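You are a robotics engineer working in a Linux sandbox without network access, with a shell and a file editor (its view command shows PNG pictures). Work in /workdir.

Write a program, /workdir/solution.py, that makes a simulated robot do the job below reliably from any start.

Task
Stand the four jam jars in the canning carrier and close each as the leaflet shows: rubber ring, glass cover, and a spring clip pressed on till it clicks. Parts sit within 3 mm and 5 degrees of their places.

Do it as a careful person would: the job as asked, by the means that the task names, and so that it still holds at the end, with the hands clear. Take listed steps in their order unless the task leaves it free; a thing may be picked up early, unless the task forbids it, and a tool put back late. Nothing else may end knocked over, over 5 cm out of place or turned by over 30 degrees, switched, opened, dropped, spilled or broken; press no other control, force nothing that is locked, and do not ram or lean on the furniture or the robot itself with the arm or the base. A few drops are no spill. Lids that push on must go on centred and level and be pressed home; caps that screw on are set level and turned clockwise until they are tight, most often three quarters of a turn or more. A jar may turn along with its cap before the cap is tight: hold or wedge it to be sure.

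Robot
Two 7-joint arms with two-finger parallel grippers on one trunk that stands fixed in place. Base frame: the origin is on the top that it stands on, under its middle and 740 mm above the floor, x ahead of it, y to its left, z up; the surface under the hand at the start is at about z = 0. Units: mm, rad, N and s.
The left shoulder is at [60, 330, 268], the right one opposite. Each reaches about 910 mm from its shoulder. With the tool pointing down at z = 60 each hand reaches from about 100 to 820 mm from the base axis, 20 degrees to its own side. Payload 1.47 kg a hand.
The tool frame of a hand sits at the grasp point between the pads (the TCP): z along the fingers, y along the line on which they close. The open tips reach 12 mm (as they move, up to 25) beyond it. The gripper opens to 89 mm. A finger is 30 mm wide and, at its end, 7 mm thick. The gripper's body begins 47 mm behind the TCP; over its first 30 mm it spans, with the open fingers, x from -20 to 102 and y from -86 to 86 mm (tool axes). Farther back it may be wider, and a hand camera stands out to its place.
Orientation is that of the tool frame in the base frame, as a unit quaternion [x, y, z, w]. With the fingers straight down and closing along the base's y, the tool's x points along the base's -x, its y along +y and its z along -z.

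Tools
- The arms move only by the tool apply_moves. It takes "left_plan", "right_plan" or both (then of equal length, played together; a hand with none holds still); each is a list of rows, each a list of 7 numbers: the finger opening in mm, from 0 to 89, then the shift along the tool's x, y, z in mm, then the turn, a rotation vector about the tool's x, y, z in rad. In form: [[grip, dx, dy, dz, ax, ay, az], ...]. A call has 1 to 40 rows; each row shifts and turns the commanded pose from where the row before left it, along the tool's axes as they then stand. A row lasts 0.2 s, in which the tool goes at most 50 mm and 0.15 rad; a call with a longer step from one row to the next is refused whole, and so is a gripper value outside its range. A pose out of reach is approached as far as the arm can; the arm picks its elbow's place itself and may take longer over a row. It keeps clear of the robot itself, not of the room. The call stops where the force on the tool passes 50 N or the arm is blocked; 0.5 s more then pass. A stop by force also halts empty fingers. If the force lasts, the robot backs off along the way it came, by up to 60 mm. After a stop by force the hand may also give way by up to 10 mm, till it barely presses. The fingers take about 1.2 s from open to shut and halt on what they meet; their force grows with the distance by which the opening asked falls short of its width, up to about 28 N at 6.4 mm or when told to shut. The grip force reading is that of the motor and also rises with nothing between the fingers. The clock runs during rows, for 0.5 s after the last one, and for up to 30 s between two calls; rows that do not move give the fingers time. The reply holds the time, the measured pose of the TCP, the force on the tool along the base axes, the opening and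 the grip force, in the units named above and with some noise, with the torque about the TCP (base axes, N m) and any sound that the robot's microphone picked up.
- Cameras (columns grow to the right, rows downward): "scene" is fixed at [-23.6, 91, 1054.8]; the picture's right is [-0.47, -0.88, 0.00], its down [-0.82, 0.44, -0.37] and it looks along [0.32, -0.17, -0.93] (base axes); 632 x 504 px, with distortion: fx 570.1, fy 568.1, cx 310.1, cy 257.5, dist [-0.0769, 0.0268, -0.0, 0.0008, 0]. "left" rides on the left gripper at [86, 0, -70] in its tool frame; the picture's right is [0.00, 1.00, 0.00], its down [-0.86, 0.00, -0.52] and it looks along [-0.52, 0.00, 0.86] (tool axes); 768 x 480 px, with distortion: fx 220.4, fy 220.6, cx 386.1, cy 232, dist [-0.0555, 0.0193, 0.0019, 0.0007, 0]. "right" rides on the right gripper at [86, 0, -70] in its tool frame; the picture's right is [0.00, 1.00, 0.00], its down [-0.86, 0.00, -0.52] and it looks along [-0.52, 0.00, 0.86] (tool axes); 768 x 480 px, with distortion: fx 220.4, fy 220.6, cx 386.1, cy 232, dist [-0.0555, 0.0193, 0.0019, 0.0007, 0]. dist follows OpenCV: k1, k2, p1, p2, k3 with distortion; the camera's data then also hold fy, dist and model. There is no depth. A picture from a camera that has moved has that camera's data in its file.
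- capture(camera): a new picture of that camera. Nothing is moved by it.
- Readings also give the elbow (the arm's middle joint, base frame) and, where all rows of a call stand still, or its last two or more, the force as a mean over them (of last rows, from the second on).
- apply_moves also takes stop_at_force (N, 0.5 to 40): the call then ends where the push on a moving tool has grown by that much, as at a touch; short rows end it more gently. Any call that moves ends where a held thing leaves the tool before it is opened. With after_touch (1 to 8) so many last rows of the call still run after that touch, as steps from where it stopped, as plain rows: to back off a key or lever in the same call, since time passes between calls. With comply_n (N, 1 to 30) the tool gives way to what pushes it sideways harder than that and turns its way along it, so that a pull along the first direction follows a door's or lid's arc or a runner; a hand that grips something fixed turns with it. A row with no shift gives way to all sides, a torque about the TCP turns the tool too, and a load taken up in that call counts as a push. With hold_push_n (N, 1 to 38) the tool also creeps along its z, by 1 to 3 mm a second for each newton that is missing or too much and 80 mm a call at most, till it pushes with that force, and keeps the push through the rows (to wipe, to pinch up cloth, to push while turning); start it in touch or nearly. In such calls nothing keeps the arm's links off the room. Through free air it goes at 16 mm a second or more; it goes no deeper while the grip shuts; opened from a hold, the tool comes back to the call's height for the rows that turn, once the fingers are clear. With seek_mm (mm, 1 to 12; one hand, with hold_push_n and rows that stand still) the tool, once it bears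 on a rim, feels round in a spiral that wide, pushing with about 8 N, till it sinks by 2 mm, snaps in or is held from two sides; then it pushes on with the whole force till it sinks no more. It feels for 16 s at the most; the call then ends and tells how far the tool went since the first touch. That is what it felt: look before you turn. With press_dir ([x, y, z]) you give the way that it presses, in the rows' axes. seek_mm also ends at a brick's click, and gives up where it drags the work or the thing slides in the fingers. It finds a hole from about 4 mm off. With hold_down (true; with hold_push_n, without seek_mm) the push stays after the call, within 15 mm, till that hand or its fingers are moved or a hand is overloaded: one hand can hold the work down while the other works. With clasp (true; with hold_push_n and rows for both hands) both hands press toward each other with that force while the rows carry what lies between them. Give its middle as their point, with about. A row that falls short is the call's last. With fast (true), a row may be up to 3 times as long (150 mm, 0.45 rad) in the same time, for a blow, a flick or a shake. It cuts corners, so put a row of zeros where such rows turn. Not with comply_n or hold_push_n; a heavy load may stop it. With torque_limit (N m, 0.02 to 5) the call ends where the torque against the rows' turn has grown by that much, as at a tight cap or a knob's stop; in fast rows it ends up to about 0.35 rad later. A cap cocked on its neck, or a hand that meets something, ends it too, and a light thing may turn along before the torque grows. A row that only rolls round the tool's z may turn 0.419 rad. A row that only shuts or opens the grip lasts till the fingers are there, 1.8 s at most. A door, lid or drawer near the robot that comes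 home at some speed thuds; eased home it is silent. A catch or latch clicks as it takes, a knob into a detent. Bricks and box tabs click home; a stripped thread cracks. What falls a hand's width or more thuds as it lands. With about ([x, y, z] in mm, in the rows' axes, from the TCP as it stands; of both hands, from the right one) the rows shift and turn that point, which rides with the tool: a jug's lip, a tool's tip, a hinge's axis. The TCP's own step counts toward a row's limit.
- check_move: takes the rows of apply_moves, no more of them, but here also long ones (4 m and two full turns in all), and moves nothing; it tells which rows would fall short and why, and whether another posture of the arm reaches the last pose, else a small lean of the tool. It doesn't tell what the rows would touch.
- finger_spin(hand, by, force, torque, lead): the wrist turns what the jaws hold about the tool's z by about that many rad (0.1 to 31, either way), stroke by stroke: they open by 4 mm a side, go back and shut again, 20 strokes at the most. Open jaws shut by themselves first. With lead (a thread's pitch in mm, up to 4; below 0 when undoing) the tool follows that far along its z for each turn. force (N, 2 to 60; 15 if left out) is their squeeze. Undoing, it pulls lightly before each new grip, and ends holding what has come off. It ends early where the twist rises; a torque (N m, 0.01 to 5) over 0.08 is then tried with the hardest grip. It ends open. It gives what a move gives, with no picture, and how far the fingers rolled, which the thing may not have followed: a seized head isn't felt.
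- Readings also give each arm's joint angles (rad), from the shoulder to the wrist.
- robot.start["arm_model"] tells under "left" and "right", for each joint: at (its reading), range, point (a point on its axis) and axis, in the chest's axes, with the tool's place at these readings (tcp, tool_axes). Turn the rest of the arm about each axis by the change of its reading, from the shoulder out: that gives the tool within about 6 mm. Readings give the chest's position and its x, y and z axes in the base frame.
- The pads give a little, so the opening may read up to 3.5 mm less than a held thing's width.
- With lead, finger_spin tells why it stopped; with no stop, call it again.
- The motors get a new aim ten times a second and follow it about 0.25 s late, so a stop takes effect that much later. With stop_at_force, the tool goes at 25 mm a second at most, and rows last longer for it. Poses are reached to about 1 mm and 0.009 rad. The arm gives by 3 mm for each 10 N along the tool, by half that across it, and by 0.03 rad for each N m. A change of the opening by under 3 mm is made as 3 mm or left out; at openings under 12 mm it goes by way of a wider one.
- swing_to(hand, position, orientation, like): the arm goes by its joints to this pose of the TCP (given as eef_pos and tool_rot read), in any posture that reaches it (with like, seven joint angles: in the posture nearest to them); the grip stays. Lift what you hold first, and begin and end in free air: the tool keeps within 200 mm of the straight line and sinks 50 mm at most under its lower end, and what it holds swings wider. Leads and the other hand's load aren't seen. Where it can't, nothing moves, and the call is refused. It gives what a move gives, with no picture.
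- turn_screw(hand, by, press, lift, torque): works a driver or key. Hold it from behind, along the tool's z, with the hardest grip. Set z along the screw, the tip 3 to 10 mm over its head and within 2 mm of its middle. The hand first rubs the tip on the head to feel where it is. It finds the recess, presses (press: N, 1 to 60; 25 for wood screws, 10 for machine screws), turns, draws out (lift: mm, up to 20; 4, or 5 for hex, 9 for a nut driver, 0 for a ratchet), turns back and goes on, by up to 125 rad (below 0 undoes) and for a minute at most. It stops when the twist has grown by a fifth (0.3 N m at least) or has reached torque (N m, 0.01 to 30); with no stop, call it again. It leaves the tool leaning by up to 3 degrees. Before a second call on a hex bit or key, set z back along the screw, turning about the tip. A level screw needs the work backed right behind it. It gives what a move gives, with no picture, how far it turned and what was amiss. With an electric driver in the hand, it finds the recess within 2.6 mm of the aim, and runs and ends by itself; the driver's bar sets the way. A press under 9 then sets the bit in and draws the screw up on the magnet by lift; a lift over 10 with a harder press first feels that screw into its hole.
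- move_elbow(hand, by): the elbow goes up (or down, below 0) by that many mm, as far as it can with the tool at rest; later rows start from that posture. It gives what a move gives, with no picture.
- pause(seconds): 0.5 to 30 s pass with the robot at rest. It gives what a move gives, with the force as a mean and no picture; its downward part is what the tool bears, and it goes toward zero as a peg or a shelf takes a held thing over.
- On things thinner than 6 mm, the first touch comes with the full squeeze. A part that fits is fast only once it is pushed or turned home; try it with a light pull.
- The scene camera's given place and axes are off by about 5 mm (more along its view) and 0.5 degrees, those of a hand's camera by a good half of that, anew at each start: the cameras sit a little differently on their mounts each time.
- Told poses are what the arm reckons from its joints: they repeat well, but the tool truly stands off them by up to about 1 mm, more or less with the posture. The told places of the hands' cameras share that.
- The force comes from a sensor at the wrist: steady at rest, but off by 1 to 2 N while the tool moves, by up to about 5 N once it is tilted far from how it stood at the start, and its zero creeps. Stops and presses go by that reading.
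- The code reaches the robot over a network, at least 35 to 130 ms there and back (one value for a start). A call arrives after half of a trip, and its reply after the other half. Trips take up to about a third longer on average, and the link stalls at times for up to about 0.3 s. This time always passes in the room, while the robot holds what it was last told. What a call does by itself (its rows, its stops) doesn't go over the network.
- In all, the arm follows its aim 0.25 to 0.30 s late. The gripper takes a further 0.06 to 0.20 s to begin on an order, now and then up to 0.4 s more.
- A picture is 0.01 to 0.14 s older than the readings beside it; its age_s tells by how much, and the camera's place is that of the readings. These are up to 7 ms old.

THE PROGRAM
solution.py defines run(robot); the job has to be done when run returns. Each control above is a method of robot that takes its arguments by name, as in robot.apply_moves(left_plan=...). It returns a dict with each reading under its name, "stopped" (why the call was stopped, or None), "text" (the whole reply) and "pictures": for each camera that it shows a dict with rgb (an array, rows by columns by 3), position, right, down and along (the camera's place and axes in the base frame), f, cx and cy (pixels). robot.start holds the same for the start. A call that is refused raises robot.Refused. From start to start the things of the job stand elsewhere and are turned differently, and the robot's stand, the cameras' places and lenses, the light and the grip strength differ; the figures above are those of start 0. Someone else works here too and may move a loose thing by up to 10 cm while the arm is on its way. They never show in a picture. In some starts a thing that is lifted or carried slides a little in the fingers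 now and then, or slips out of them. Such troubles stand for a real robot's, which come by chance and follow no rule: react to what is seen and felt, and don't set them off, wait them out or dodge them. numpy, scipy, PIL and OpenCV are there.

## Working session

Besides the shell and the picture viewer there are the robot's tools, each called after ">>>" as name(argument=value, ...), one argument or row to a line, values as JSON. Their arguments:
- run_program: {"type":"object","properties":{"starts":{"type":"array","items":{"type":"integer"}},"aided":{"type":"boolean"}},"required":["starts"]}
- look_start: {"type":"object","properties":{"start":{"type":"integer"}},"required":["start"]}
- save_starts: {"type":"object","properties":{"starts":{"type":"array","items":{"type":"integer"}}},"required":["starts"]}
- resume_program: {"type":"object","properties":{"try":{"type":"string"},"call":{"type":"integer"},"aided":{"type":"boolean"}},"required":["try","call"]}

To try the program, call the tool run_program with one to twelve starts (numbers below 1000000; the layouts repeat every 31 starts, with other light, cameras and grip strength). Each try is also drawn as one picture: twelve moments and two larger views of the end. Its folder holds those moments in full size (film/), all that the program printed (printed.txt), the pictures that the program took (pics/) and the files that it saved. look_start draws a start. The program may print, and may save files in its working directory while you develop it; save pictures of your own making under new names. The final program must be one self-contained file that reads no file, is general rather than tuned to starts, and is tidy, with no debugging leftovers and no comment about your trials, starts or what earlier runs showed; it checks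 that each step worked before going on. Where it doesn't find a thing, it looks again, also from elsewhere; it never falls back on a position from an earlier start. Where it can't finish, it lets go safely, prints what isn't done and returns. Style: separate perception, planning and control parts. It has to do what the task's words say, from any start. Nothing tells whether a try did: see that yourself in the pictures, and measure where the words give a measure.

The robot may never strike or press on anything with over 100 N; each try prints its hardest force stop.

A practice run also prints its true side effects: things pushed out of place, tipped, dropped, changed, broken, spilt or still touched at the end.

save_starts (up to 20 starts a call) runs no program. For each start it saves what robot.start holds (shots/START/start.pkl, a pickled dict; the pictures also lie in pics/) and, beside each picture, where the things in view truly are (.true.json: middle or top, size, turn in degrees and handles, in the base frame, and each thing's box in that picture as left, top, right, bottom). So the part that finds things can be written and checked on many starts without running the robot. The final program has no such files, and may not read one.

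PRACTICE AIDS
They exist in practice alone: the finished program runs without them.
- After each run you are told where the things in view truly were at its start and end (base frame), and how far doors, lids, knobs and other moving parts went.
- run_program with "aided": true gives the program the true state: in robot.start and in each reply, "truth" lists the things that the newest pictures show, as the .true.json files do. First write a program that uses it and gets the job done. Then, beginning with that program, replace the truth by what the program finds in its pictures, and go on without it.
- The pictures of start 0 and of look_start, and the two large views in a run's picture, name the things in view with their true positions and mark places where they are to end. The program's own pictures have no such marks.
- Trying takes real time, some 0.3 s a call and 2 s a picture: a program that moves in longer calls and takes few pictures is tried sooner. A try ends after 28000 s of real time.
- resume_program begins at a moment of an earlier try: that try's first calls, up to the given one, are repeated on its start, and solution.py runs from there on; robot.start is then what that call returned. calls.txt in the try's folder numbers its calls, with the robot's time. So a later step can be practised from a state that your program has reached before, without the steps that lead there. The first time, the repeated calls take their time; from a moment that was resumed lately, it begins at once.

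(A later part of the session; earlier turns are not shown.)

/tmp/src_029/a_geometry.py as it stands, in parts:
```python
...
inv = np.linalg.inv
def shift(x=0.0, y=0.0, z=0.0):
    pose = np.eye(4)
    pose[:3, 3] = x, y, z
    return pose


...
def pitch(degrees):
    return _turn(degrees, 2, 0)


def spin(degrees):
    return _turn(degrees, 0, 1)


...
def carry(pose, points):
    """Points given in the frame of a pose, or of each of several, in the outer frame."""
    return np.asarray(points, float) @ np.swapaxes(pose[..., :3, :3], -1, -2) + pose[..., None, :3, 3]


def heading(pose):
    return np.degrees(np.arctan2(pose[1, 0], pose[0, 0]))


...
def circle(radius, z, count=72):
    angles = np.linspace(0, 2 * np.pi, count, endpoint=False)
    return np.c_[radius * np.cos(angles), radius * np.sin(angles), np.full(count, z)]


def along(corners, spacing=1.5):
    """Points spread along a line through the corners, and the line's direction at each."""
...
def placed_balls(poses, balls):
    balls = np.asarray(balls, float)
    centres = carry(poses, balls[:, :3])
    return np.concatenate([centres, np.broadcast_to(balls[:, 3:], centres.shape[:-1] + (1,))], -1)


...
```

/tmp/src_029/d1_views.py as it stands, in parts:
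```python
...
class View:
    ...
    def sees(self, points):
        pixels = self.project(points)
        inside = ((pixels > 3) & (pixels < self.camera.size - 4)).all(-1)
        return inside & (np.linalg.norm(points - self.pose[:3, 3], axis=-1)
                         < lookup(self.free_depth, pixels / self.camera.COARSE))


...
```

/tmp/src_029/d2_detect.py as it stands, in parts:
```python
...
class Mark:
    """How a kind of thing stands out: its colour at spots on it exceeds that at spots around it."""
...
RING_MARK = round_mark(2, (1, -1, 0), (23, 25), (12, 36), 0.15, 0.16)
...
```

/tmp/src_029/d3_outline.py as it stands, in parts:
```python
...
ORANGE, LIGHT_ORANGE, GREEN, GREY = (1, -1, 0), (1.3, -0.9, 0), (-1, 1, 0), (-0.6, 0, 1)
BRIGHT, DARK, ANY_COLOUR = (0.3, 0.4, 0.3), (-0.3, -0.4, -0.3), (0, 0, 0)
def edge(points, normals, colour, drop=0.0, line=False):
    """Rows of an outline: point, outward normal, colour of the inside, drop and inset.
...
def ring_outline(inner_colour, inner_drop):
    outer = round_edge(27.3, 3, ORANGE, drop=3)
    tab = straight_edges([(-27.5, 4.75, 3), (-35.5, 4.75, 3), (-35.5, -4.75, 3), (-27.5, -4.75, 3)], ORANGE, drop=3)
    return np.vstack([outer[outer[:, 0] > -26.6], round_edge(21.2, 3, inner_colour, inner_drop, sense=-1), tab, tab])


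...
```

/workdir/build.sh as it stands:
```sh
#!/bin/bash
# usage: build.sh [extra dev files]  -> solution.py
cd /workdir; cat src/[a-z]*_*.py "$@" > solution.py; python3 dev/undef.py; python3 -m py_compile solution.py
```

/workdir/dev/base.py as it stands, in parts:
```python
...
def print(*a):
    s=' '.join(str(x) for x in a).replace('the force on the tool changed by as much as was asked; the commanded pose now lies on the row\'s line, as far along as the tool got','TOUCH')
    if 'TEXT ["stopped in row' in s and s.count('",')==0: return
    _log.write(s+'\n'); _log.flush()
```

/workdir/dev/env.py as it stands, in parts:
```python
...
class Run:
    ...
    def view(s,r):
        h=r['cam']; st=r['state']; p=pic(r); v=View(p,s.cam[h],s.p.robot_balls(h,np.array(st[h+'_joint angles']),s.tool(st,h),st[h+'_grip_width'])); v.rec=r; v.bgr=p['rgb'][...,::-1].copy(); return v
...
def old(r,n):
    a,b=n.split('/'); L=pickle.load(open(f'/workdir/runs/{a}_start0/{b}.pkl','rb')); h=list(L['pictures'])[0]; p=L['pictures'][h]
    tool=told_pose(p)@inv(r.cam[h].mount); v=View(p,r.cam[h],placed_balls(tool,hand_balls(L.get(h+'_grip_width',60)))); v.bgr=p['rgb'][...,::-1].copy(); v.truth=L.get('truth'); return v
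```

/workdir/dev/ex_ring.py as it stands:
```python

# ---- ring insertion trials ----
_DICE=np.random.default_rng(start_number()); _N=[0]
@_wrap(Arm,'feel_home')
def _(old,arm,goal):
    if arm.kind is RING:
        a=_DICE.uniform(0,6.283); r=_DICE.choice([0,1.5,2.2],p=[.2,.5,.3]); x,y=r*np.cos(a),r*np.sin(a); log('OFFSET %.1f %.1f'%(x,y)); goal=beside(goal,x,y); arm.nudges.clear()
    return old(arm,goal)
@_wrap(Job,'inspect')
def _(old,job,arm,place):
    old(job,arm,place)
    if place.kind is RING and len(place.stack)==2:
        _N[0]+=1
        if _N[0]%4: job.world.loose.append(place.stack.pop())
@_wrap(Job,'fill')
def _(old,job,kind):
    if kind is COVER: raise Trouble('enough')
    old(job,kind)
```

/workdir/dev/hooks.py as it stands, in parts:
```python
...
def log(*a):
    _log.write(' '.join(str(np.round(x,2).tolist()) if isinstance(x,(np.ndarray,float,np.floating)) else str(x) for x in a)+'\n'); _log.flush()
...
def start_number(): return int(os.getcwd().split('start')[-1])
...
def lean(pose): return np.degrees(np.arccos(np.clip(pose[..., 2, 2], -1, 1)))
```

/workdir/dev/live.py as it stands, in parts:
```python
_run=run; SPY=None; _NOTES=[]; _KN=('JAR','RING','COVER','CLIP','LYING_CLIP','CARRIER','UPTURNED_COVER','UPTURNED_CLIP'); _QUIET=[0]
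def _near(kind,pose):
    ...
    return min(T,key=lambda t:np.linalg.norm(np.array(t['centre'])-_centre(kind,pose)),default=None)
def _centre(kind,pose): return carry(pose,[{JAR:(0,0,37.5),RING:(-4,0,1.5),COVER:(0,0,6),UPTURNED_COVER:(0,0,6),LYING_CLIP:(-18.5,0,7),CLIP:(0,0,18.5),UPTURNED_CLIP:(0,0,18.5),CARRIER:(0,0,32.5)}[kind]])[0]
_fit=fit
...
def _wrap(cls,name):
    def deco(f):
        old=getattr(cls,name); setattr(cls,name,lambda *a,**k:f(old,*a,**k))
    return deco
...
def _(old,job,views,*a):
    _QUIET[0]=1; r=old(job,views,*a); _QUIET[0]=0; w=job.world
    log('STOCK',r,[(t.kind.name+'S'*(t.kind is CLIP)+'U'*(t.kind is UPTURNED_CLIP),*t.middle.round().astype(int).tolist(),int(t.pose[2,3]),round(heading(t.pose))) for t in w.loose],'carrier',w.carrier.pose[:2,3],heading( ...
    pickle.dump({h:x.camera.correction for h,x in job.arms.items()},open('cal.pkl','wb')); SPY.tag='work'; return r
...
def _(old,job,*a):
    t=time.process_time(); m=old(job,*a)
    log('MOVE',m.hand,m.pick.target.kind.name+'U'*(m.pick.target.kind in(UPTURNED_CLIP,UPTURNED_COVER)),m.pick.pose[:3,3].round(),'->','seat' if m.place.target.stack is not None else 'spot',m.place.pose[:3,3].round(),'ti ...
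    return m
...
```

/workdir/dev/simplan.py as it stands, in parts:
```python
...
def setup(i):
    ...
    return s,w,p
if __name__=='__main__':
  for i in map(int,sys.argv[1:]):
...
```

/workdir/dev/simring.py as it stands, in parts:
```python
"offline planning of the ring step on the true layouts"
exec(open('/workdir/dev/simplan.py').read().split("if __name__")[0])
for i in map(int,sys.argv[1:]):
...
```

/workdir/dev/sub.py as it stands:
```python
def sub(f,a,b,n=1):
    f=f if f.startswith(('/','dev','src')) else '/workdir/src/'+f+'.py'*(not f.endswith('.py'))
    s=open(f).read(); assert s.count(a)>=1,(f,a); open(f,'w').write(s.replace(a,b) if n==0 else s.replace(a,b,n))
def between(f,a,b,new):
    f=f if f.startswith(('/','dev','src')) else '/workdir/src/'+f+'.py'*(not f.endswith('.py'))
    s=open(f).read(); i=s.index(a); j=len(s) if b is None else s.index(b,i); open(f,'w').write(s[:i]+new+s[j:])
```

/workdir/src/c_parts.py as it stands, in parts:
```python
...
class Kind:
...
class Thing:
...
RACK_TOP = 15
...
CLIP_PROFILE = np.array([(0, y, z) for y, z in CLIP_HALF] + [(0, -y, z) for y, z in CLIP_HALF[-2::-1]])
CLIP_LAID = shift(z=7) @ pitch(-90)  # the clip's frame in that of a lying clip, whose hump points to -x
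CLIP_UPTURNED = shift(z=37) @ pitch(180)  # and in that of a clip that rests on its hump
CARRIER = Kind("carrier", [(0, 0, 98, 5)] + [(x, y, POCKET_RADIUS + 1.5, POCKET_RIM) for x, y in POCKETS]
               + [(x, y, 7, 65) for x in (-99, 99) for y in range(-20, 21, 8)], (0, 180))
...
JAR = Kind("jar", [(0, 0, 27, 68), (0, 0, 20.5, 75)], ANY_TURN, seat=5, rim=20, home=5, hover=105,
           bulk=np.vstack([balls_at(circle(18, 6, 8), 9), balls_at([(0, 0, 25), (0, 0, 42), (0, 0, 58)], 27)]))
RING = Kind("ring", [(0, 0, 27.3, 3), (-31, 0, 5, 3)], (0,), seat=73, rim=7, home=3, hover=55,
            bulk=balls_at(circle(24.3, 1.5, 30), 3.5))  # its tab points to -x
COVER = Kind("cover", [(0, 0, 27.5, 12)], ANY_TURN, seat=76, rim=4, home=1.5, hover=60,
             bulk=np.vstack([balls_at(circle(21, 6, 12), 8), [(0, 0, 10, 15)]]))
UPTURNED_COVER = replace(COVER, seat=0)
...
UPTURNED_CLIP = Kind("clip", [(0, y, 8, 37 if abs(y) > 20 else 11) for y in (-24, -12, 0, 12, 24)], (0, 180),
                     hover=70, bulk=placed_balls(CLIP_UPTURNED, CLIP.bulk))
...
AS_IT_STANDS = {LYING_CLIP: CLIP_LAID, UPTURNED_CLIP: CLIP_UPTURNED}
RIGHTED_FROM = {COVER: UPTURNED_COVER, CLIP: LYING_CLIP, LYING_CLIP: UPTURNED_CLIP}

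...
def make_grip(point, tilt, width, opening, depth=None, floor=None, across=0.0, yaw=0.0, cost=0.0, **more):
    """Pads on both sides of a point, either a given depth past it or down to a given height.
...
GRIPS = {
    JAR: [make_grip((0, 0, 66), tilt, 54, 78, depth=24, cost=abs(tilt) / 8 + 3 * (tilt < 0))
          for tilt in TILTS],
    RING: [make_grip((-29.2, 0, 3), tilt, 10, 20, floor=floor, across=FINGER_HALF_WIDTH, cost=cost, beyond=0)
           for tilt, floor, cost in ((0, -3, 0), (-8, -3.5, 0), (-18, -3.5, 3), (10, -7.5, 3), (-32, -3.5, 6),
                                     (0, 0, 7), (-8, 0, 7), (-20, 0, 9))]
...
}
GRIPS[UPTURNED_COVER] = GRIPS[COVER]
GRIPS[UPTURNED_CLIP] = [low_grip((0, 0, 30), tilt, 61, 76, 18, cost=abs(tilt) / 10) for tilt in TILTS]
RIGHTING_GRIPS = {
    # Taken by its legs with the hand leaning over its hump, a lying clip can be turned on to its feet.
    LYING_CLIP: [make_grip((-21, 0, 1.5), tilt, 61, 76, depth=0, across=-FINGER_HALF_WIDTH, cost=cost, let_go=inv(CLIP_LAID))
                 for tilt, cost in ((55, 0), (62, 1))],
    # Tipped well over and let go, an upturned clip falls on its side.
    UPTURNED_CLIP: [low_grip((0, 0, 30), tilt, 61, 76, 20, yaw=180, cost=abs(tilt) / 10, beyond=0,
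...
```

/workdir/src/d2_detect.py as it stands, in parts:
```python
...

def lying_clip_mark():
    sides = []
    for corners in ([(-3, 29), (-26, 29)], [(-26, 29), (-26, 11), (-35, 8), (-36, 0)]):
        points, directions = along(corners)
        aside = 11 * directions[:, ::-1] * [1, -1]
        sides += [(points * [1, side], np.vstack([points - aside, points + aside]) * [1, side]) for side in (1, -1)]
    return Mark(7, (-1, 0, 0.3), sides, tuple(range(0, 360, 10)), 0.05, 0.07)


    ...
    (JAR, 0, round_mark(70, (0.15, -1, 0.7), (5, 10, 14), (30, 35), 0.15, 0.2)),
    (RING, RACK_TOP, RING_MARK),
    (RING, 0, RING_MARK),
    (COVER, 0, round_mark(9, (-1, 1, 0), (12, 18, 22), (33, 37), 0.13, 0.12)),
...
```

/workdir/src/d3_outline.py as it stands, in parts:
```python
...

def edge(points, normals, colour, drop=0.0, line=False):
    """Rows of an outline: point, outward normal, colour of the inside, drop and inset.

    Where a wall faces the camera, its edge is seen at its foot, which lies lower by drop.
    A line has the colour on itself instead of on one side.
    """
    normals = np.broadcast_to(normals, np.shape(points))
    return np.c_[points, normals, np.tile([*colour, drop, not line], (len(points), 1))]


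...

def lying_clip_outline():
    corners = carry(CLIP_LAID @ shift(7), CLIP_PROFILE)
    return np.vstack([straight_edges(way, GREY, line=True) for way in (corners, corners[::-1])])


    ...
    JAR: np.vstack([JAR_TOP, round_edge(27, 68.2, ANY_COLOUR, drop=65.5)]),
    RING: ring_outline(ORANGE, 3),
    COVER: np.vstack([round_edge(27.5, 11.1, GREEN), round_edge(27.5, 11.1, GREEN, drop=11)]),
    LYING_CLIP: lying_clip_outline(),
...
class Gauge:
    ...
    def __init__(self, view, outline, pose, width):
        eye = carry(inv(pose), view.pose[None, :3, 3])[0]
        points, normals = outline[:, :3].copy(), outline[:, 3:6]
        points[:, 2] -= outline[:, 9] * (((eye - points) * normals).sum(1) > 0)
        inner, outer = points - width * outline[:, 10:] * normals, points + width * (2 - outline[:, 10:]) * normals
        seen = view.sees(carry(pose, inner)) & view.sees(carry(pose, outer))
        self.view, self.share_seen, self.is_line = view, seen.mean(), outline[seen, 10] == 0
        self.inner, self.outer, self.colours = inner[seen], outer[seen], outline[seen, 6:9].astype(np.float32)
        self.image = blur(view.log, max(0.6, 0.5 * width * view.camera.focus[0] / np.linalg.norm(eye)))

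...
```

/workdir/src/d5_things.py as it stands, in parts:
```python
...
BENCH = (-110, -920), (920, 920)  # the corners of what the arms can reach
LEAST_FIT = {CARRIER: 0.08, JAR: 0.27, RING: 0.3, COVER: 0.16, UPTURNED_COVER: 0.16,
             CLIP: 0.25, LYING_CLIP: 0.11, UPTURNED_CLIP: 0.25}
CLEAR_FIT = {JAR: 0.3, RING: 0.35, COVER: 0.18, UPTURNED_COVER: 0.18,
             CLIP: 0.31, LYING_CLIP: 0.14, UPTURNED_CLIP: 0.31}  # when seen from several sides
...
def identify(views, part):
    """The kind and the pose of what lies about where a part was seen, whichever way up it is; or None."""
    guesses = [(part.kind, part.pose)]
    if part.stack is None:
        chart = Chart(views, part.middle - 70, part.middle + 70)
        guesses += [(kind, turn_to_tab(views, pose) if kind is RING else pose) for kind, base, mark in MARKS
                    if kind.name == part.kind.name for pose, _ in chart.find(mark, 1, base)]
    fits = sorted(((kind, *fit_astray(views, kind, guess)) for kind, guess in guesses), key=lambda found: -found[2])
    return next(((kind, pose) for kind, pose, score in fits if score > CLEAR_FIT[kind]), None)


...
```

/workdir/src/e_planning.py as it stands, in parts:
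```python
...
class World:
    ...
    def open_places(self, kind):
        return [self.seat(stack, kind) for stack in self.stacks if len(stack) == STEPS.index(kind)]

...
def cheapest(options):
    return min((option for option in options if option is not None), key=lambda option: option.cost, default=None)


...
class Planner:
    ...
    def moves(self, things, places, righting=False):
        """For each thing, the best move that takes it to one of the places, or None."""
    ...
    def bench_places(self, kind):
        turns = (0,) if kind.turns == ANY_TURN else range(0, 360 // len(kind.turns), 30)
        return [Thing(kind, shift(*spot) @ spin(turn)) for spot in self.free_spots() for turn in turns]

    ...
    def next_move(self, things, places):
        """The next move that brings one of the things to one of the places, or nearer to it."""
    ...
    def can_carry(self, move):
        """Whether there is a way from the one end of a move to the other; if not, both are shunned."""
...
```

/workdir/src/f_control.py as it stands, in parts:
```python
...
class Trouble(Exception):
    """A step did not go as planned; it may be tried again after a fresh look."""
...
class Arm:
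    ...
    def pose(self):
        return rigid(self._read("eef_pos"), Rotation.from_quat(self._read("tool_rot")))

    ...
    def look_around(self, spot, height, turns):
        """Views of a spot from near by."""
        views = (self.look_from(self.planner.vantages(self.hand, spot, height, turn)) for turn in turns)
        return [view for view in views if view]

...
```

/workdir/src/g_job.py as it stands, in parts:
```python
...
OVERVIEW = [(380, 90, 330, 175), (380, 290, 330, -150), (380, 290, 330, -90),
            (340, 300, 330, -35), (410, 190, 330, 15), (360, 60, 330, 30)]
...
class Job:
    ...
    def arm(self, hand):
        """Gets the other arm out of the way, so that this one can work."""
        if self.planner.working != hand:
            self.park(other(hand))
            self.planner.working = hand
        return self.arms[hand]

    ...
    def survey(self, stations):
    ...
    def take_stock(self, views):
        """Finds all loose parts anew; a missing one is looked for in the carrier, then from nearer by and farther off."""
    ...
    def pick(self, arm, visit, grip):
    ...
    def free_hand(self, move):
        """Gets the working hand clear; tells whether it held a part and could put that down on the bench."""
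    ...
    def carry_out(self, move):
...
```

```bash
cd /workdir && cat > /tmp/ed.py <<'EOF'
exec(open('/workdir/dev/sub.py').read())
sub('c_parts',"CLIP_LAID = ","JAR_LAID = shift(-37.5, 0, 27) @ pitch(90)  # the jar's frame in that of a lying jar, whose mouth points to +x\nCLIP_LAID = ")
sub('c_parts',"RING = Kind(",'''LYING_JAR = Kind("jar", [(x, y, 15, 54) for x in (-24, 0, 24) for y in (-13, 13)], (0,), hover=90,
                 bulk=placed_balls(JAR_LAID, JAR.bulk))
RING = Kind(''')
sub('c_parts',"RIGHTED_FROM = {COVER","RIGHTED_FROM = {JAR: LYING_JAR, COVER")
sub('c_parts',"GRIPS[UPTURNED_COVER] = ","""GRIPS[LYING_JAR] = [make_grip((0, 0, 27), tilt, 54, 78, depth=12, yaw=yaw, cost=abs(tilt) / 8)
                    for tilt in TILTS for yaw in (0, 180)]
GRIPS[UPTURNED_COVER] = """)
sub('c_parts',"RIGHTING_GRIPS = {\n","""RIGHTING_GRIPS = {
    # Taken by its middle with the hand leaning over its mouth, a lying jar can be stood up.
    LYING_JAR: [make_grip((3, 0, 27), tilt, 54, 78, depth=12, yaw=180 * (tilt > 0), cost=cost, let_go=inv(JAR_LAID))
                for tilt, cost in ((55, 0), (-30, 0), (45, 1), (-20, 2))],
""")
sub('d3_outline','''def edge(points, normals, colour, drop=0.0, line=False):
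    """Rows of an outline: point, outward normal, colour of the inside, drop and inset.

    Where a wall faces the camera, its edge is seen at its foot, which lies lower by drop.
    A line has the colour on itself instead of on one side.
    """
    normals = np.broadcast_to(normals, np.shape(points))
    return np.c_[points, normals, np.tile([*colour, drop, not line], (len(points), 1))]
''','''def edge(points, normals, colour, drop=0.0, line=False, smooth=False):
    """Rows of an outline: point, outward normal, colour of the inside, drop, smoothness and inset.

    Where a wall faces the camera, its edge is seen at its foot, which lies lower by drop.
    A line has the colour on itself instead of on one side. A smooth wall has an edge only where the view grazes it.
    """
    normals = np.broadcast_to(normals, np.shape(points))
    return np.c_[points, normals, np.tile([*colour, drop, smooth, not line], (len(points), 1))]
''')
sub('d3_outline',"def lying_clip_outline():",'''def lying_jar_outline():
    wall = [edge(circle(27, z, 36), circle(1, 0, 36), ANY_COLOUR, smooth=True) for z in range(4, 68, 3)]
    ends = [edge(circle(radius, z), circle(0.7, 0.7 * way), ANY_COLOUR)[18:55]
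            for radius, z, way in ((27, 0, -1), (27, 68, 1), (20.5, 75, 1))]
    outline = np.vstack(wall + ends)
    return np.c_[carry(JAR_LAID, outline[:, :3]), outline[:, 3:6] @ JAR_LAID[:3, :3].T, outline[:, 6:]]


def lying_clip_outline():''')
sub('d3_outline',"    RING: ring_outline(ORANGE, 3),\n","    LYING_JAR: lying_jar_outline(),\n    RING: ring_outline(ORANGE, 3),\n")
between('d3_outline',"        points, normals = outline[:, :3].copy()","        self.inner, self.outer",'''        rays = eye - outline[:, :3]
        facing = (rays * outline[:, 3:6]).sum(1) / np.linalg.norm(rays, axis=1)
        outline = np.c_[outline[:, :2], outline[:, 2] - outline[:, 9] * (facing > 0), outline[:, 3:]]
        outline = outline[outline[:, 10] * np.abs(facing) < 0.09]
        points, normals, inset = outline[:, :3], outline[:, 3:6], outline[:, 11:]
        inner, outer = points - width * inset * normals, points + width * (2 - inset) * normals
        seen = view.sees(carry(pose, inner)) & view.sees(carry(pose, outer))
        self.view, self.share_seen, self.is_line = view, seen.mean(), inset[seen, 0] == 0
''')
sub('d5_things',"LEAST_FIT = {CARRIER: 0.08, JAR: 0.27,","LEAST_FIT = {CARRIER: 0.08, JAR: 0.27, LYING_JAR: 0.2,")
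sub('d5_things',"CLEAR_FIT = {JAR: 0.3,","CLEAR_FIT = {JAR: 0.3, LYING_JAR: 0.22,")
sub('d2_detect',"def lying_clip_mark():",'''def lying_jar_mark():
    on = np.array([(x, y) for x in range(-28, 29, 4) for y in (-12, 0, 12)], float)
    beside_it, past_it = along([(-28, 40), (28, 40)])[0], along([(52, -15), (52, 15)])[0]
    sides = [(on, way * around) for around in (beside_it, past_it) for way in (1, -1)]
    return Mark(30, (-0.3, -0.4, -0.3), sides, tuple(range(0, 180, 10)), 0.15)


def lying_clip_mark():''')
sub('d2_detect',"    (RING, RACK_TOP, RING_MARK),\n","    (LYING_JAR, 0, lying_jar_mark()),\n    (RING, RACK_TOP, RING_MARK),\n")
sub('d5_things',"""    fits = sorted(((kind, *fit_astray""","""    guesses += [(kind, pose @ spin(180)) for kind, pose in guesses if kind is LYING_JAR]
    fits = sorted(((kind, *fit_astray""")
sub('/workdir/dev/live.py',"'UPTURNED_CLIP'); _QUIET","'UPTURNED_CLIP','LYING_JAR'); _QUIET")
sub('/workdir/dev/live.py',"{JAR:(0,0,37.5),","{JAR:(0,0,37.5),LYING_JAR:(0,0,27),")
sub('/workdir/dev/live.py',"'U'*(t.kind is UPTURNED_CLIP),","'U'*(t.kind is UPTURNED_CLIP)+'L'*(t.kind is LYING_JAR),")
sub('/workdir/dev/live.py',"'U'*(m.pick.target.kind in(UPTURNED_CLIP,UPTURNED_COVER)),","'U'*(m.pick.target.kind in(UPTURNED_CLIP,UPTURNED_COVER,LYING_JAR)),")
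EOF
python3 /tmp/ed.py; cat > dev/ex_topple.py <<'EOF'

# ---- toppled jars ----
if start_number() in eval(open('/workdir/dev/topple_starts.txt').read()):
    RIGHTING_GRIPS[JAR]=[replace(GRIPS[JAR][0],let_go=shift(-27+40,0,1.5)@pitch(-47)@shift(27),beyond=0)]
    @_wrap(Job,'fill')
    def _(old,job,kind):
        w,p=job.world,job.planner; spots=[]
        for n in range(3):
            move=cheapest(p.moves([t for t in w.loose if t.kind is JAR],p.bench_places(JAR),righting=True))
            if not move: break
            log('TOPPLE',move.hand,move.place.pose[:2,3],heading(move.place.pose))
            try: job.carry_out(move)
            except Trouble: job.free_hand(move); continue
            w.loose.pop(); arm=job.arms[move.hand]; SPY.tag='near%d'%n
            arm.look_around(move.place.pose[:2,3],200,(0,))
            T=[t for t in SPY.truth if 'jar' in t['name'] and t['tilt']>45]; log('LYING',T)
            if T:
                t=min(T,key=lambda t:np.hypot(*(t['centre'][:2]-move.place.pose[:2,3])))
                w.loose.append(Thing(LYING_JAR,shift(*t['centre'][:2])@spin(heading(move.place.pose)+180)))
                arm.look_around(np.array(t['centre'][:2]),174,(70,0,-70))
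            SPY.tag='work'
        SPY.tag='lying'; views=job.survey(OVERVIEW); SPY.tag='work'
        job.take_stock(views); old(job,kind); raise Trouble('enough')
EOF
echo "[170,171,172,173]" > dev/topple_starts.txt; ./build.sh dev/hooks.py dev/live.py dev/ex_ring.py dev/ex_topple.py
cat > /tmp/t2.py <<'EOF'
exec(open('/workdir/dev/simplan.py').read().split("if __name__")[0])
for i in (15,16,17,18):
    s,w,p=setup(i)
    RIGHTING_GRIPS[JAR]=[replace(GRIPS[JAR][0],let_go=shift(-27+40,0,1.5)@pitch(-47)@shift(27),beyond=0)]
    jars=[t for t in w.loose if t.kind is JAR]
    m=cheapest(p.moves(jars,p.bench_places(JAR),righting=True)); print(i,m and (m.hand,m.cost))
    out=[]
    for j in jars:
        for a in range(0,360,60):
            l=Thing(LYING_JAR,j.pose@spin(a)); w.loose.remove(j); w.loose.append(l); t=time.time()
            m=p.next_move([l],w.open_places(JAR)); ok=m and p.can_carry(m); p.shunned.clear()
            out.append('-' if not m else '%s%d%s(%d)%s'%(m.hand[0],180-lean(m.grip.hold),'^'*(m.place.target.kind is JAR),m.cost,'' if ok else 'X'))
            w.loose.remove(l); w.loose.append(j)
    print(' '.join(out),'%.1f'%(time.time()-t),flush=True)
EOF
python3 /tmp/t2.py
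```

```text
15 ('right', np.float64(1.2492432018507875))
l0(5) l30^(5) r0(5) r30^(6) r54^(3) l30^(5) l30^(5) l30^(7) l30(14) r14(9) l30(13) l30^(8) l30^(3) l30^(4) l30^(4) l30^(6) l54^(4) l54^(3) l30^(3) l54^(4) l30^(5) l0(5) l30^(5) l30^(4) 6.0
16 ('left', np.float64(1.0284231075976142))
l54^(3) r30(11) - r30^(5)X r30(11) - l30^(3) r30^(3) r30^(3) l30^(3) l30^(3) l30^(2) l30^(2) l30^(3) r30^(3) r30^(4) l30^(3) l30^(2) l30^(2) l30^(5) r54^(4) l30^(3) l30^(4) l30^(5) 4.5
17 ('left', np.float64(1.0537091034023869))
r54^(3) r30^(3) r19^(9) l54^(4) l30^(4) l30^(3) l30^(5) l30^(6) l30^(4) l54^(3) l54^(4) l54^(3) r54^(3) r30^(3) r54^(4) r54^(6) r0(5) l30^(5) r54^(3) - r14(9) r14(9) - r45^(6) 1.6
Still running in the background as job /tmp/bash_jobs.1000/513153cb9561 (pid 3251).
```

```bash
cd /workdir; cat /tmp/bash_jobs.1000/513153cb9561/stdout | tail -4; cat /tmp/bash_jobs.1000/513153cb9561/stderr | tail; cat /tmp/bash_jobs.1000/513153cb9561/rc; ps aux | grep t2.py | head -3; tail -30 solution.py | head -12
```

```text
17 ('left', np.float64(1.0537091034023869))
r54^(3) r30^(3) r19^(9) l54^(4) l30^(4) l30^(3) l30^(5) l30^(6) l30^(4) l54^(3) l54^(4) l54^(3) r54^(3) r30^(3) r54^(4) r54^(6) r0(5) l30^(5) r54^(3) - r14(9) r14(9) - r45^(6) 1.6
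18 ('left', np.float64(1.1374117053970974))
r0(4) r0(5) r45^(7) r30^(3) l54^(4) l0(6) r30^(3) l30^(4) r30^(3) r30^(3) r30^(4) r45^(7) l30^(5) l30^(4) r0(6) r0(4) l0(6) r30^(3) r30^(2) r30^(3) r19^(10) r30^(5) l19^(9) r30^(3) 2.3
0
agent     3398  0.0  0.0   4320  2672 ?        S    09:20   0:00 grep t2.py
    if place.kind is RING and len(place.stack)==2:
        _N[0]+=1
        if _N[0]%4: job.world.loose.append(place.stack.pop())
@_wrap(Job,'fill')
def _(old,job,kind):
    if kind is COVER: raise Trouble('enough')
    old(job,kind)

# ---- toppled jars ----
if start_number() in eval(open('/workdir/dev/topple_starts.txt').read()):
    RIGHTING_GRIPS[JAR]=[replace(GRIPS[JAR][0],let_go=shift(-27+40,0,1.5)@pitch(-47)@shift(27),beyond=0)]
    @_wrap(Job,'fill')
```

>>> run_program(
  starts=[157,159,161,170,171,172],
  aided=true,
)

```text
start 157: the program ran to its end; ended at 1174 s after 1121 calls; force stops 0; side effects: none; picture: runs/030_start157/film.png
truly, at the start (base frame, mm): canning carrier middle [284.0, 26.0, 33.0], turned -147.0 degrees; fresh jam jar middle [209.0, 423.0, 38.0], turned 106.0 degrees; rubber sealing ring middle [287.0, -170.0, 17.0], turned -91.0 degrees; glass cover middle [499.0, 180.0, 6.0], turned 43.0 degrees; fresh jam jar middle [482.0, 346.0, 38.0], turned 169.0 degrees; rubber sealing ring middle [281.0, -244.0, 17.0], turned -89.0 degrees; glass cover middle [282.0, 529.0, 6.0], turned -80.0 degrees; fresh jam jar middle [370.0, 253.0, 38.0], turned 62.0 degrees; rubber sealing ring middle [370.0, -155.0, 17.0], turned -90.0 degrees; glass cover middle [192.0, 253.0, 6.0], turned -173.0 degrees; fresh jam jar middle [348.0, 347.0, 38.0], turned 36.0 degrees; rubber sealing ring middle [369.0, -240.0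, 17.0], turned -92.0 degrees; glass cover middle [505.0, 71.0, 6.0], turned -32.0 degrees; spring clip middle [579.0, -169.0, 7.0], turned 19.0 degrees; spring clip middle [460.0, -397.0, 7.0], turned 176.0 degrees; spring clip middle [490.0, -37.0, 7.0], turned 87.0 degrees
truly, at the end (base frame, mm): canning carrier middle [284.0, 26.0, 33.0], turned -147.0 degrees; fresh jam jar middle [344.0, 14.0, 43.0], turned 118.0 degrees; rubber sealing ring middle [342.0, 18.0, 75.0], turned -147.0 degrees; glass cover middle [499.0, 180.0, 6.0], turned 43.0 degrees; fresh jam jar middle [297.0, 84.0, 43.0], turned 144.0 degrees; rubber sealing ring middle [223.0, 43.0, 75.0], turned -147.0 degrees; glass cover middle [282.0, 529.0, 6.0], turned -80.0 degrees; fresh jam jar middle [271.0, -33.0, 43.0], turned 66.0 degrees; rubber sealing ring middle [268.0, -30.0, 75.0], turned -146.0 degrees; glass cover middle [192.0, 253.0, 6.0], turned -173.0 degrees; fresh jam jar middle [225.0, 39.0, 43.0], turned -67.0 degrees; rubber sealing ring middle [294.0, 89.0, 75.0], turned -147.0 degrees; glass cover middle [505.0, 71.0, 6.0], turned -32.0 degrees; spring clip middle [579.0, -169.0, 7.0], turned 19.0 degrees; spring clip middle [460.0, -397.0, 7.0], turned 176.0 degrees; spring clip middle [490.0, -37.0, 7.0], turned 87.0 degrees
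Not done, because enough. Not in place: 4 of the covers, 4 of the clips.

start 159: the program ran to its end; ended at 1162 s after 1109 calls; force stops 0; side effects: none; picture: runs/030_start159/film.png
truly, at the start (base frame, mm): canning carrier middle [285.0, -80.0, 33.0], turned 95.0 degrees; fresh jam jar middle [105.0, 203.0, 38.0], turned 175.0 degrees; rubber sealing ring middle [285.0, -263.0, 17.0], turned -97.0 degrees; glass cover middle [247.0, 322.0, 6.0], turned 171.0 degrees; fresh jam jar middle [532.0, 285.0, 38.0], turned 133.0 degrees; rubber sealing ring middle [280.0, -342.0, 17.0], turned -89.0 degrees; glass cover middle [182.0, 95.0, 6.0], turned 15.0 degrees; fresh jam jar middle [515.0, 130.0, 38.0], turned -87.0 degrees; rubber sealing ring middle [369.0, -258.0, 17.0], turned -91.0 degrees; glass cover middle [482.0, -89.0, 6.0], turned -89.0 degrees; fresh jam jar middle [302.0, 119.0, 38.0], turned 179.0 degrees; rubber sealing ring middle [370.0, -345.0, 17.0], turned -90.0 degrees; glass cover middle [298.0, 406.0, 6.0], turned 148.0 degrees; spring clip middle [566.0, -376.0, 7.0], turned 88.0 degrees; spring clip middle [501.0, -465.0, 7.0], turned 163.0 degrees; spring clip middle [178.0, -512.0, 7.0], turned -25.0 degrees
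truly, at the end (base frame, mm): canning carrier middle [284.0, -80.0, 33.0], turned 95.0 degrees; fresh jam jar middle [237.0, -40.0, 43.0], turned -103.0 degrees; rubber sealing ring middle [326.0, -121.0, 75.0], turned -85.0 degrees; glass cover middle [247.0, 322.0, 6.0], turned 171.0 degrees; fresh jam jar middle [244.0, -126.0, 43.0], turned 65.0 degrees; rubber sealing ring middle [317.0, -34.0, 75.0], turned -85.0 degrees; glass cover middle [182.0, 95.0, 6.0], turned 15.0 degrees; fresh jam jar middle [331.0, -120.0, 43.0], turned -180.0 degrees; rubber sealing ring middle [232.0, -39.0, 75.0], turned -85.0 degrees; glass cover middle [482.0, -89.0, 6.0], turned -89.0 degrees; fresh jam jar middle [322.0, -34.0, 43.0], turned 170.0 degrees; rubber sealing ring middle [238.0, -127.0, 75.0], turned -85.0 degrees; glass cover middle [298.0, 406.0, 6.0], turned 148.0 degrees; spring clip middle [566.0, -376.0, 7.0], turned 88.0 degrees; spring clip middle [501.0, -465.0, 7.0], turned 163.0 degrees; spring clip middle [178.0, -512.0, 7.0], turned -25.0 degrees
Not done, because enough. Not in place: 4 of the covers, 4 of the clips.

start 161: the program ran to its end; ended at 1066 s after 984 calls; force stops 0; side effects: none; picture: runs/030_start161/film.png
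truly, at the start (base frame, mm): canning carrier middle [264.0, -265.0, 33.0], turned -8.0 degrees; fresh jam jar middle [273.0, -98.0, 38.0], turned 53.0 degrees; rubber sealing ring middle [284.0, -461.0, 17.0], turned -94.0 degrees; glass cover middle [617.0, -47.0, 6.0], turned -56.0 degrees; fresh jam jar middle [414.0, 116.0, 38.0], turned 164.0 degrees; rubber sealing ring middle [280.0, -545.0, 17.0], turned -90.0 degrees; glass cover middle [207.0, 207.0, 6.0], turned 48.0 degrees; fresh jam jar middle [433.0, -139.0, 38.0], turned -84.0 degrees; rubber sealing ring middle [370.0, -455.0, 17.0], turned -90.0 degrees; glass cover middle [305.0, 77.0, 6.0], turned 30.0 degrees; fresh jam jar middle [462.0, 5.0, 38.0], turned 12.0 degrees; rubber sealing ring middle [370.0, -545.0, 17.0], turned -90.0 degrees; glass cover middle [105.0, 31.0, 6.0], turned -56.0 degrees; spring clip middle [485.0, -451.0, 7.0], turned -160.0 degrees; spring clip middle [497.0, -574.0, 7.0], turned -98.0 degrees; spring clip middle [448.0, -280.0, 7.0], turned -85.0 degrees
truly, at the end (base frame, mm): canning carrier middle [264.0, -265.0, 33.0], turned -8.0 degrees; fresh jam jar middle [216.0, -303.0, 43.0], turned 75.0 degrees; rubber sealing ring middle [228.0, -222.0, 75.0], turned -7.0 degrees; glass cover middle [617.0, -47.0, 6.0], turned -56.0 degrees; fresh jam jar middle [313.0, -229.0, 43.0], turned 126.0 degrees; rubber sealing ring middle [300.0, -320.0, 75.0], turned -8.0 degrees; glass cover middle [207.0, 207.0, 6.0], turned 48.0 degrees; fresh jam jar middle [301.0, -315.0, 43.0], turned -177.0 degrees; rubber sealing ring middle [312.0, -234.0, 75.0], turned -8.0 degrees; glass cover middle [305.0, 77.0, 6.0], turned 30.0 degrees; fresh jam jar middle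 [228.0, -217.0, 43.0], turned -85.0 degrees; rubber sealing ring middle [215.0, -308.0, 75.0], turned -7.0 degrees; glass cover middle [105.0, 31.0, 6.0], turned -56.0 degrees; spring clip middle [485.0, -451.0, 7.0], turned -160.0 degrees; spring clip middle [497.0, -574.0, 7.0], turned -98.0 degrees; spring clip middle [448.0, -280.0, 7.0], turned -85.0 degrees
Not done, because enough. Not in place: 4 of the covers, 4 of the clips.

start 170: the program ran to its end; ended at 376 s after 270 calls; force stops 0; side effects: none; picture: runs/030_start170/film.png
truly, at the start (base frame, mm): canning carrier middle [436.0, 31.0, 33.0], turned 169.0 degrees; fresh jam jar middle [319.0, 277.0, 38.0], turned -124.0 degrees; rubber sealing ring middle [288.0, -159.0, 17.0], turned -88.0 degrees; glass cover middle [174.0, 450.0, 6.0], turned 144.0 degrees; fresh jam jar middle [196.0, 338.0, 38.0], turned 144.0 degrees; rubber sealing ring middle [280.0, -245.0, 17.0], turned -90.0 degrees; glass cover middle [535.0, 313.0, 6.0], turned -161.0 degrees; fresh jam jar middle [395.0, 474.0, 38.0], turned 39.0 degrees; rubber sealing ring middle [370.0, -157.0, 17.0], turned -90.0 degrees; glass cover middle [245.0, 81.0, 6.0], turned 134.0 degrees; fresh jam jar middle [444.0, 264.0, 38.0], turned -149.0 degrees; rubber sealing ring middle [370.0, -245.0, 17.0], turned -90.0 degrees; glass cover middle [112.0, 105.0, 6.0], turned -106.0 degrees; spring clip middle [151.0, -220.0, 7.0], turned 165.0 degrees; spring clip middle [289.0, -406.0, 7.0], turned -176.0 degrees; spring clip middle [399.0, -424.0, 7.0], turned 42.0 degrees
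truly, at the end (base frame, mm): canning carrier middle [436.0, 31.0, 33.0], turned 169.0 degrees; fresh jam jar middle [486.0, 64.0, 43.0], turned -136.0 degrees; rubber sealing ring middle [288.0, -159.0, 17.0], turned -88.0 degrees; glass cover middle [174.0, 450.0, 6.0], turned 144.0 degrees; fresh jam jar middle [468.0, -19.0, 43.0], turned -153.0 degrees; rubber sealing ring middle [280.0, -245.0, 17.0], turned -90.0 degrees; glass cover middle [535.0, 313.0, 6.0], turned -161.0 degrees; fresh jam jar middle [385.0, -3.0, 43.0], turned -18.0 degrees; rubber sealing ring middle [370.0, -157.0, 17.0], turned -90.0 degrees; glass cover middle [245.0, 81.0, 6.0], turned 134.0 degrees; fresh jam jar middle [402.0, 81.0, 43.0], turned -100.0 degrees; rubber sealing ring middle [370.0, -245.0, 17.0], turned -90.0 degrees; glass cover middle [112.0, 105.0, 6.0], turned -106.0 degrees; spring clip middle [151.0, -220.0, 7.0], turned 165.0 degrees; spring clip middle [289.0, -406.0, 7.0], turned -176.0 degrees; spring clip middle [399.0, -424.0, 7.0], turned 42.0 degrees
Not done, because enough. Not in place: 4 of the rings, 4 of the covers, 4 of the clips.

start 171: the program ran to its end; ended at 497 s after 350 calls; force stops 0; side effects: none; picture: runs/030_start171/film.png
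truly, at the start (base frame, mm): canning carrier middle [513.0, -192.0, 33.0], turned 46.0 degrees; fresh jam jar middle [19.0, -131.0, 38.0], turned -33.0 degrees; rubber sealing ring middle [721.0, -61.0, 17.0], turned 2.0 degrees; glass cover middle [383.0, 89.0, 6.0], turned 134.0 degrees; fresh jam jar middle [309.0, -129.0, 38.0], turned 129.0 degrees; rubber sealing ring middle [795.0, -62.0, 17.0], turned -2.0 degrees; glass cover middle [147.0, 91.0, 6.0], turned -27.0 degrees; fresh jam jar middle [269.0, 171.0, 38.0], turned 108.0 degrees; rubber sealing ring middle [714.0, 20.0, 17.0], turned -1.0 degrees; glass cover middle [281.0, 11.0, 6.0], turned -69.0 degrees; fresh jam jar middle [524.0, 80.0, 38.0], turned 94.0 degrees; rubber sealing ring middle [795.0, 21.0, 17.0], turned 0.0 degrees; glass cover middle [216.0, -283.0, 6.0], turned -142.0 degrees; spring clip middle [708.0, 119.0, 7.0], turned 176.0 degrees; spring clip middle [743.0, 222.0, 7.0], turned 177.0 degrees; spring clip middle [611.0, 80.0, 7.0], turned 155.0 degrees
truly, at the end (base frame, mm): canning carrier middle [513.0, -192.0, 33.0], turned 46.0 degrees; fresh jam jar middle [574.0, -191.0, 43.0], turned 178.0 degrees; rubber sealing ring middle [721.0, -61.0, 17.0], turned 2.0 degrees; glass cover middle [383.0, 89.0, 6.0], turned 134.0 degrees; fresh jam jar middle [454.0, -193.0, 43.0], turned 130.0 degrees; rubber sealing ring middle [795.0, -62.0, 17.0], turned -2.0 degrees; glass cover middle [147.0, 91.0, 6.0], turned -27.0 degrees; fresh jam jar middle [515.0, -254.0, 43.0], turned 35.0 degrees; rubber sealing ring middle [714.0, 20.0, 17.0], turned -1.0 degrees; glass cover middle [281.0, 11.0, 6.0], turned -69.0 degrees; fresh jam jar middle [512.0, -131.0, 43.0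], turned 120.0 degrees; rubber sealing ring middle [795.0, 21.0, 17.0], turned 0.0 degrees; glass cover middle [216.0, -283.0, 6.0], turned -142.0 degrees; spring clip middle [708.0, 119.0, 7.0], turned 176.0 degrees; spring clip middle [743.0, 222.0, 7.0], turned 177.0 degrees; spring clip middle [611.0, 80.0, 7.0], turned 155.0 degrees
Not done, because enough. Not in place: 4 of the rings, 4 of the covers, 4 of the clips.

start 172: the program ran to its end; ended at 423 s after 322 calls; force stops 0; side effects: none; picture: runs/030_start172/film.png
truly, at the start (base frame, mm): canning carrier middle [360.0, -159.0, 33.0], turned -91.0 degrees; fresh jam jar middle [221.0, 102.0, 38.0], turned 57.0 degrees; rubber sealing ring middle [233.0, -320.0, 17.0], turned -87.0 degrees; glass cover middle [375.0, 145.0, 6.0], turned -126.0 degrees; fresh jam jar middle [517.0, 272.0, 38.0], turned 174.0 degrees; rubber sealing ring middle [230.0, -395.0, 17.0], turned -90.0 degrees; glass cover middle [498.0, 120.0, 6.0], turned 25.0 degrees; fresh jam jar middle [395.0, 34.0, 38.0], turned -25.0 degrees; rubber sealing ring middle [320.0, -305.0, 17.0], turned -90.0 degrees; glass cover middle [388.0, 235.0, 6.0], turned 90.0 degrees; fresh jam jar middle [171.0, 258.0, 38.0], turned 113.0 degrees; rubber sealing ring middle [320.0, -380.0, 17.0], turned -88.0 degrees; glass cover middle [204.0, -69.0, 6.0], turned 76.0 degrees; spring clip middle [482.0, -320.0, 7.0], turned 114.0 degrees; spring clip middle [515.0, -200.0, 7.0], turned 49.0 degrees; spring clip middle [86.0, -201.0, 7.0], turned -97.0 degrees
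truly, at the end (base frame, mm): canning carrier middle [360.0, -159.0, 33.0], turned -91.0 degrees; fresh jam jar middle [319.0, -116.0, 43.0], turned -19.0 degrees; rubber sealing ring middle [233.0, -320.0, 17.0], turned -87.0 degrees; glass cover middle [375.0, 145.0, 6.0], turned -126.0 degrees; fresh jam jar middle [317.0, -201.0, 43.0], turned 128.0 degrees; rubber sealing ring middle [230.0, -395.0, 17.0], turned -90.0 degrees; glass cover middle [498.0, 120.0, 6.0], turned 25.0 degrees; fresh jam jar middle [405.0, -118.0, 43.0], turned -26.0 degrees; rubber sealing ring middle [320.0, -305.0, 17.0], turned -90.0 degrees; glass cover middle [388.0, 235.0, 6.0], turned 90.0 degrees; fresh jam jar middle [401.0, -203.0, 43.0], turned 156.0 degrees; rubber sealing ring middle [320.0, -380.0, 17.0], turned -88.0 degrees; glass cover middle [204.0, -69.0, 6.0], turned 76.0 degrees; spring clip middle [64.0, -498.0, 7.0], turned 156.0 degrees; spring clip middle [482.0, -320.0, 7.0], turned 114.0 degrees; spring clip middle [515.0, -200.0, 7.0], turned 49.0 degrees
Not done, because enough. Not in place: 4 of the rings, 4 of the covers, 4 of the clips.
```

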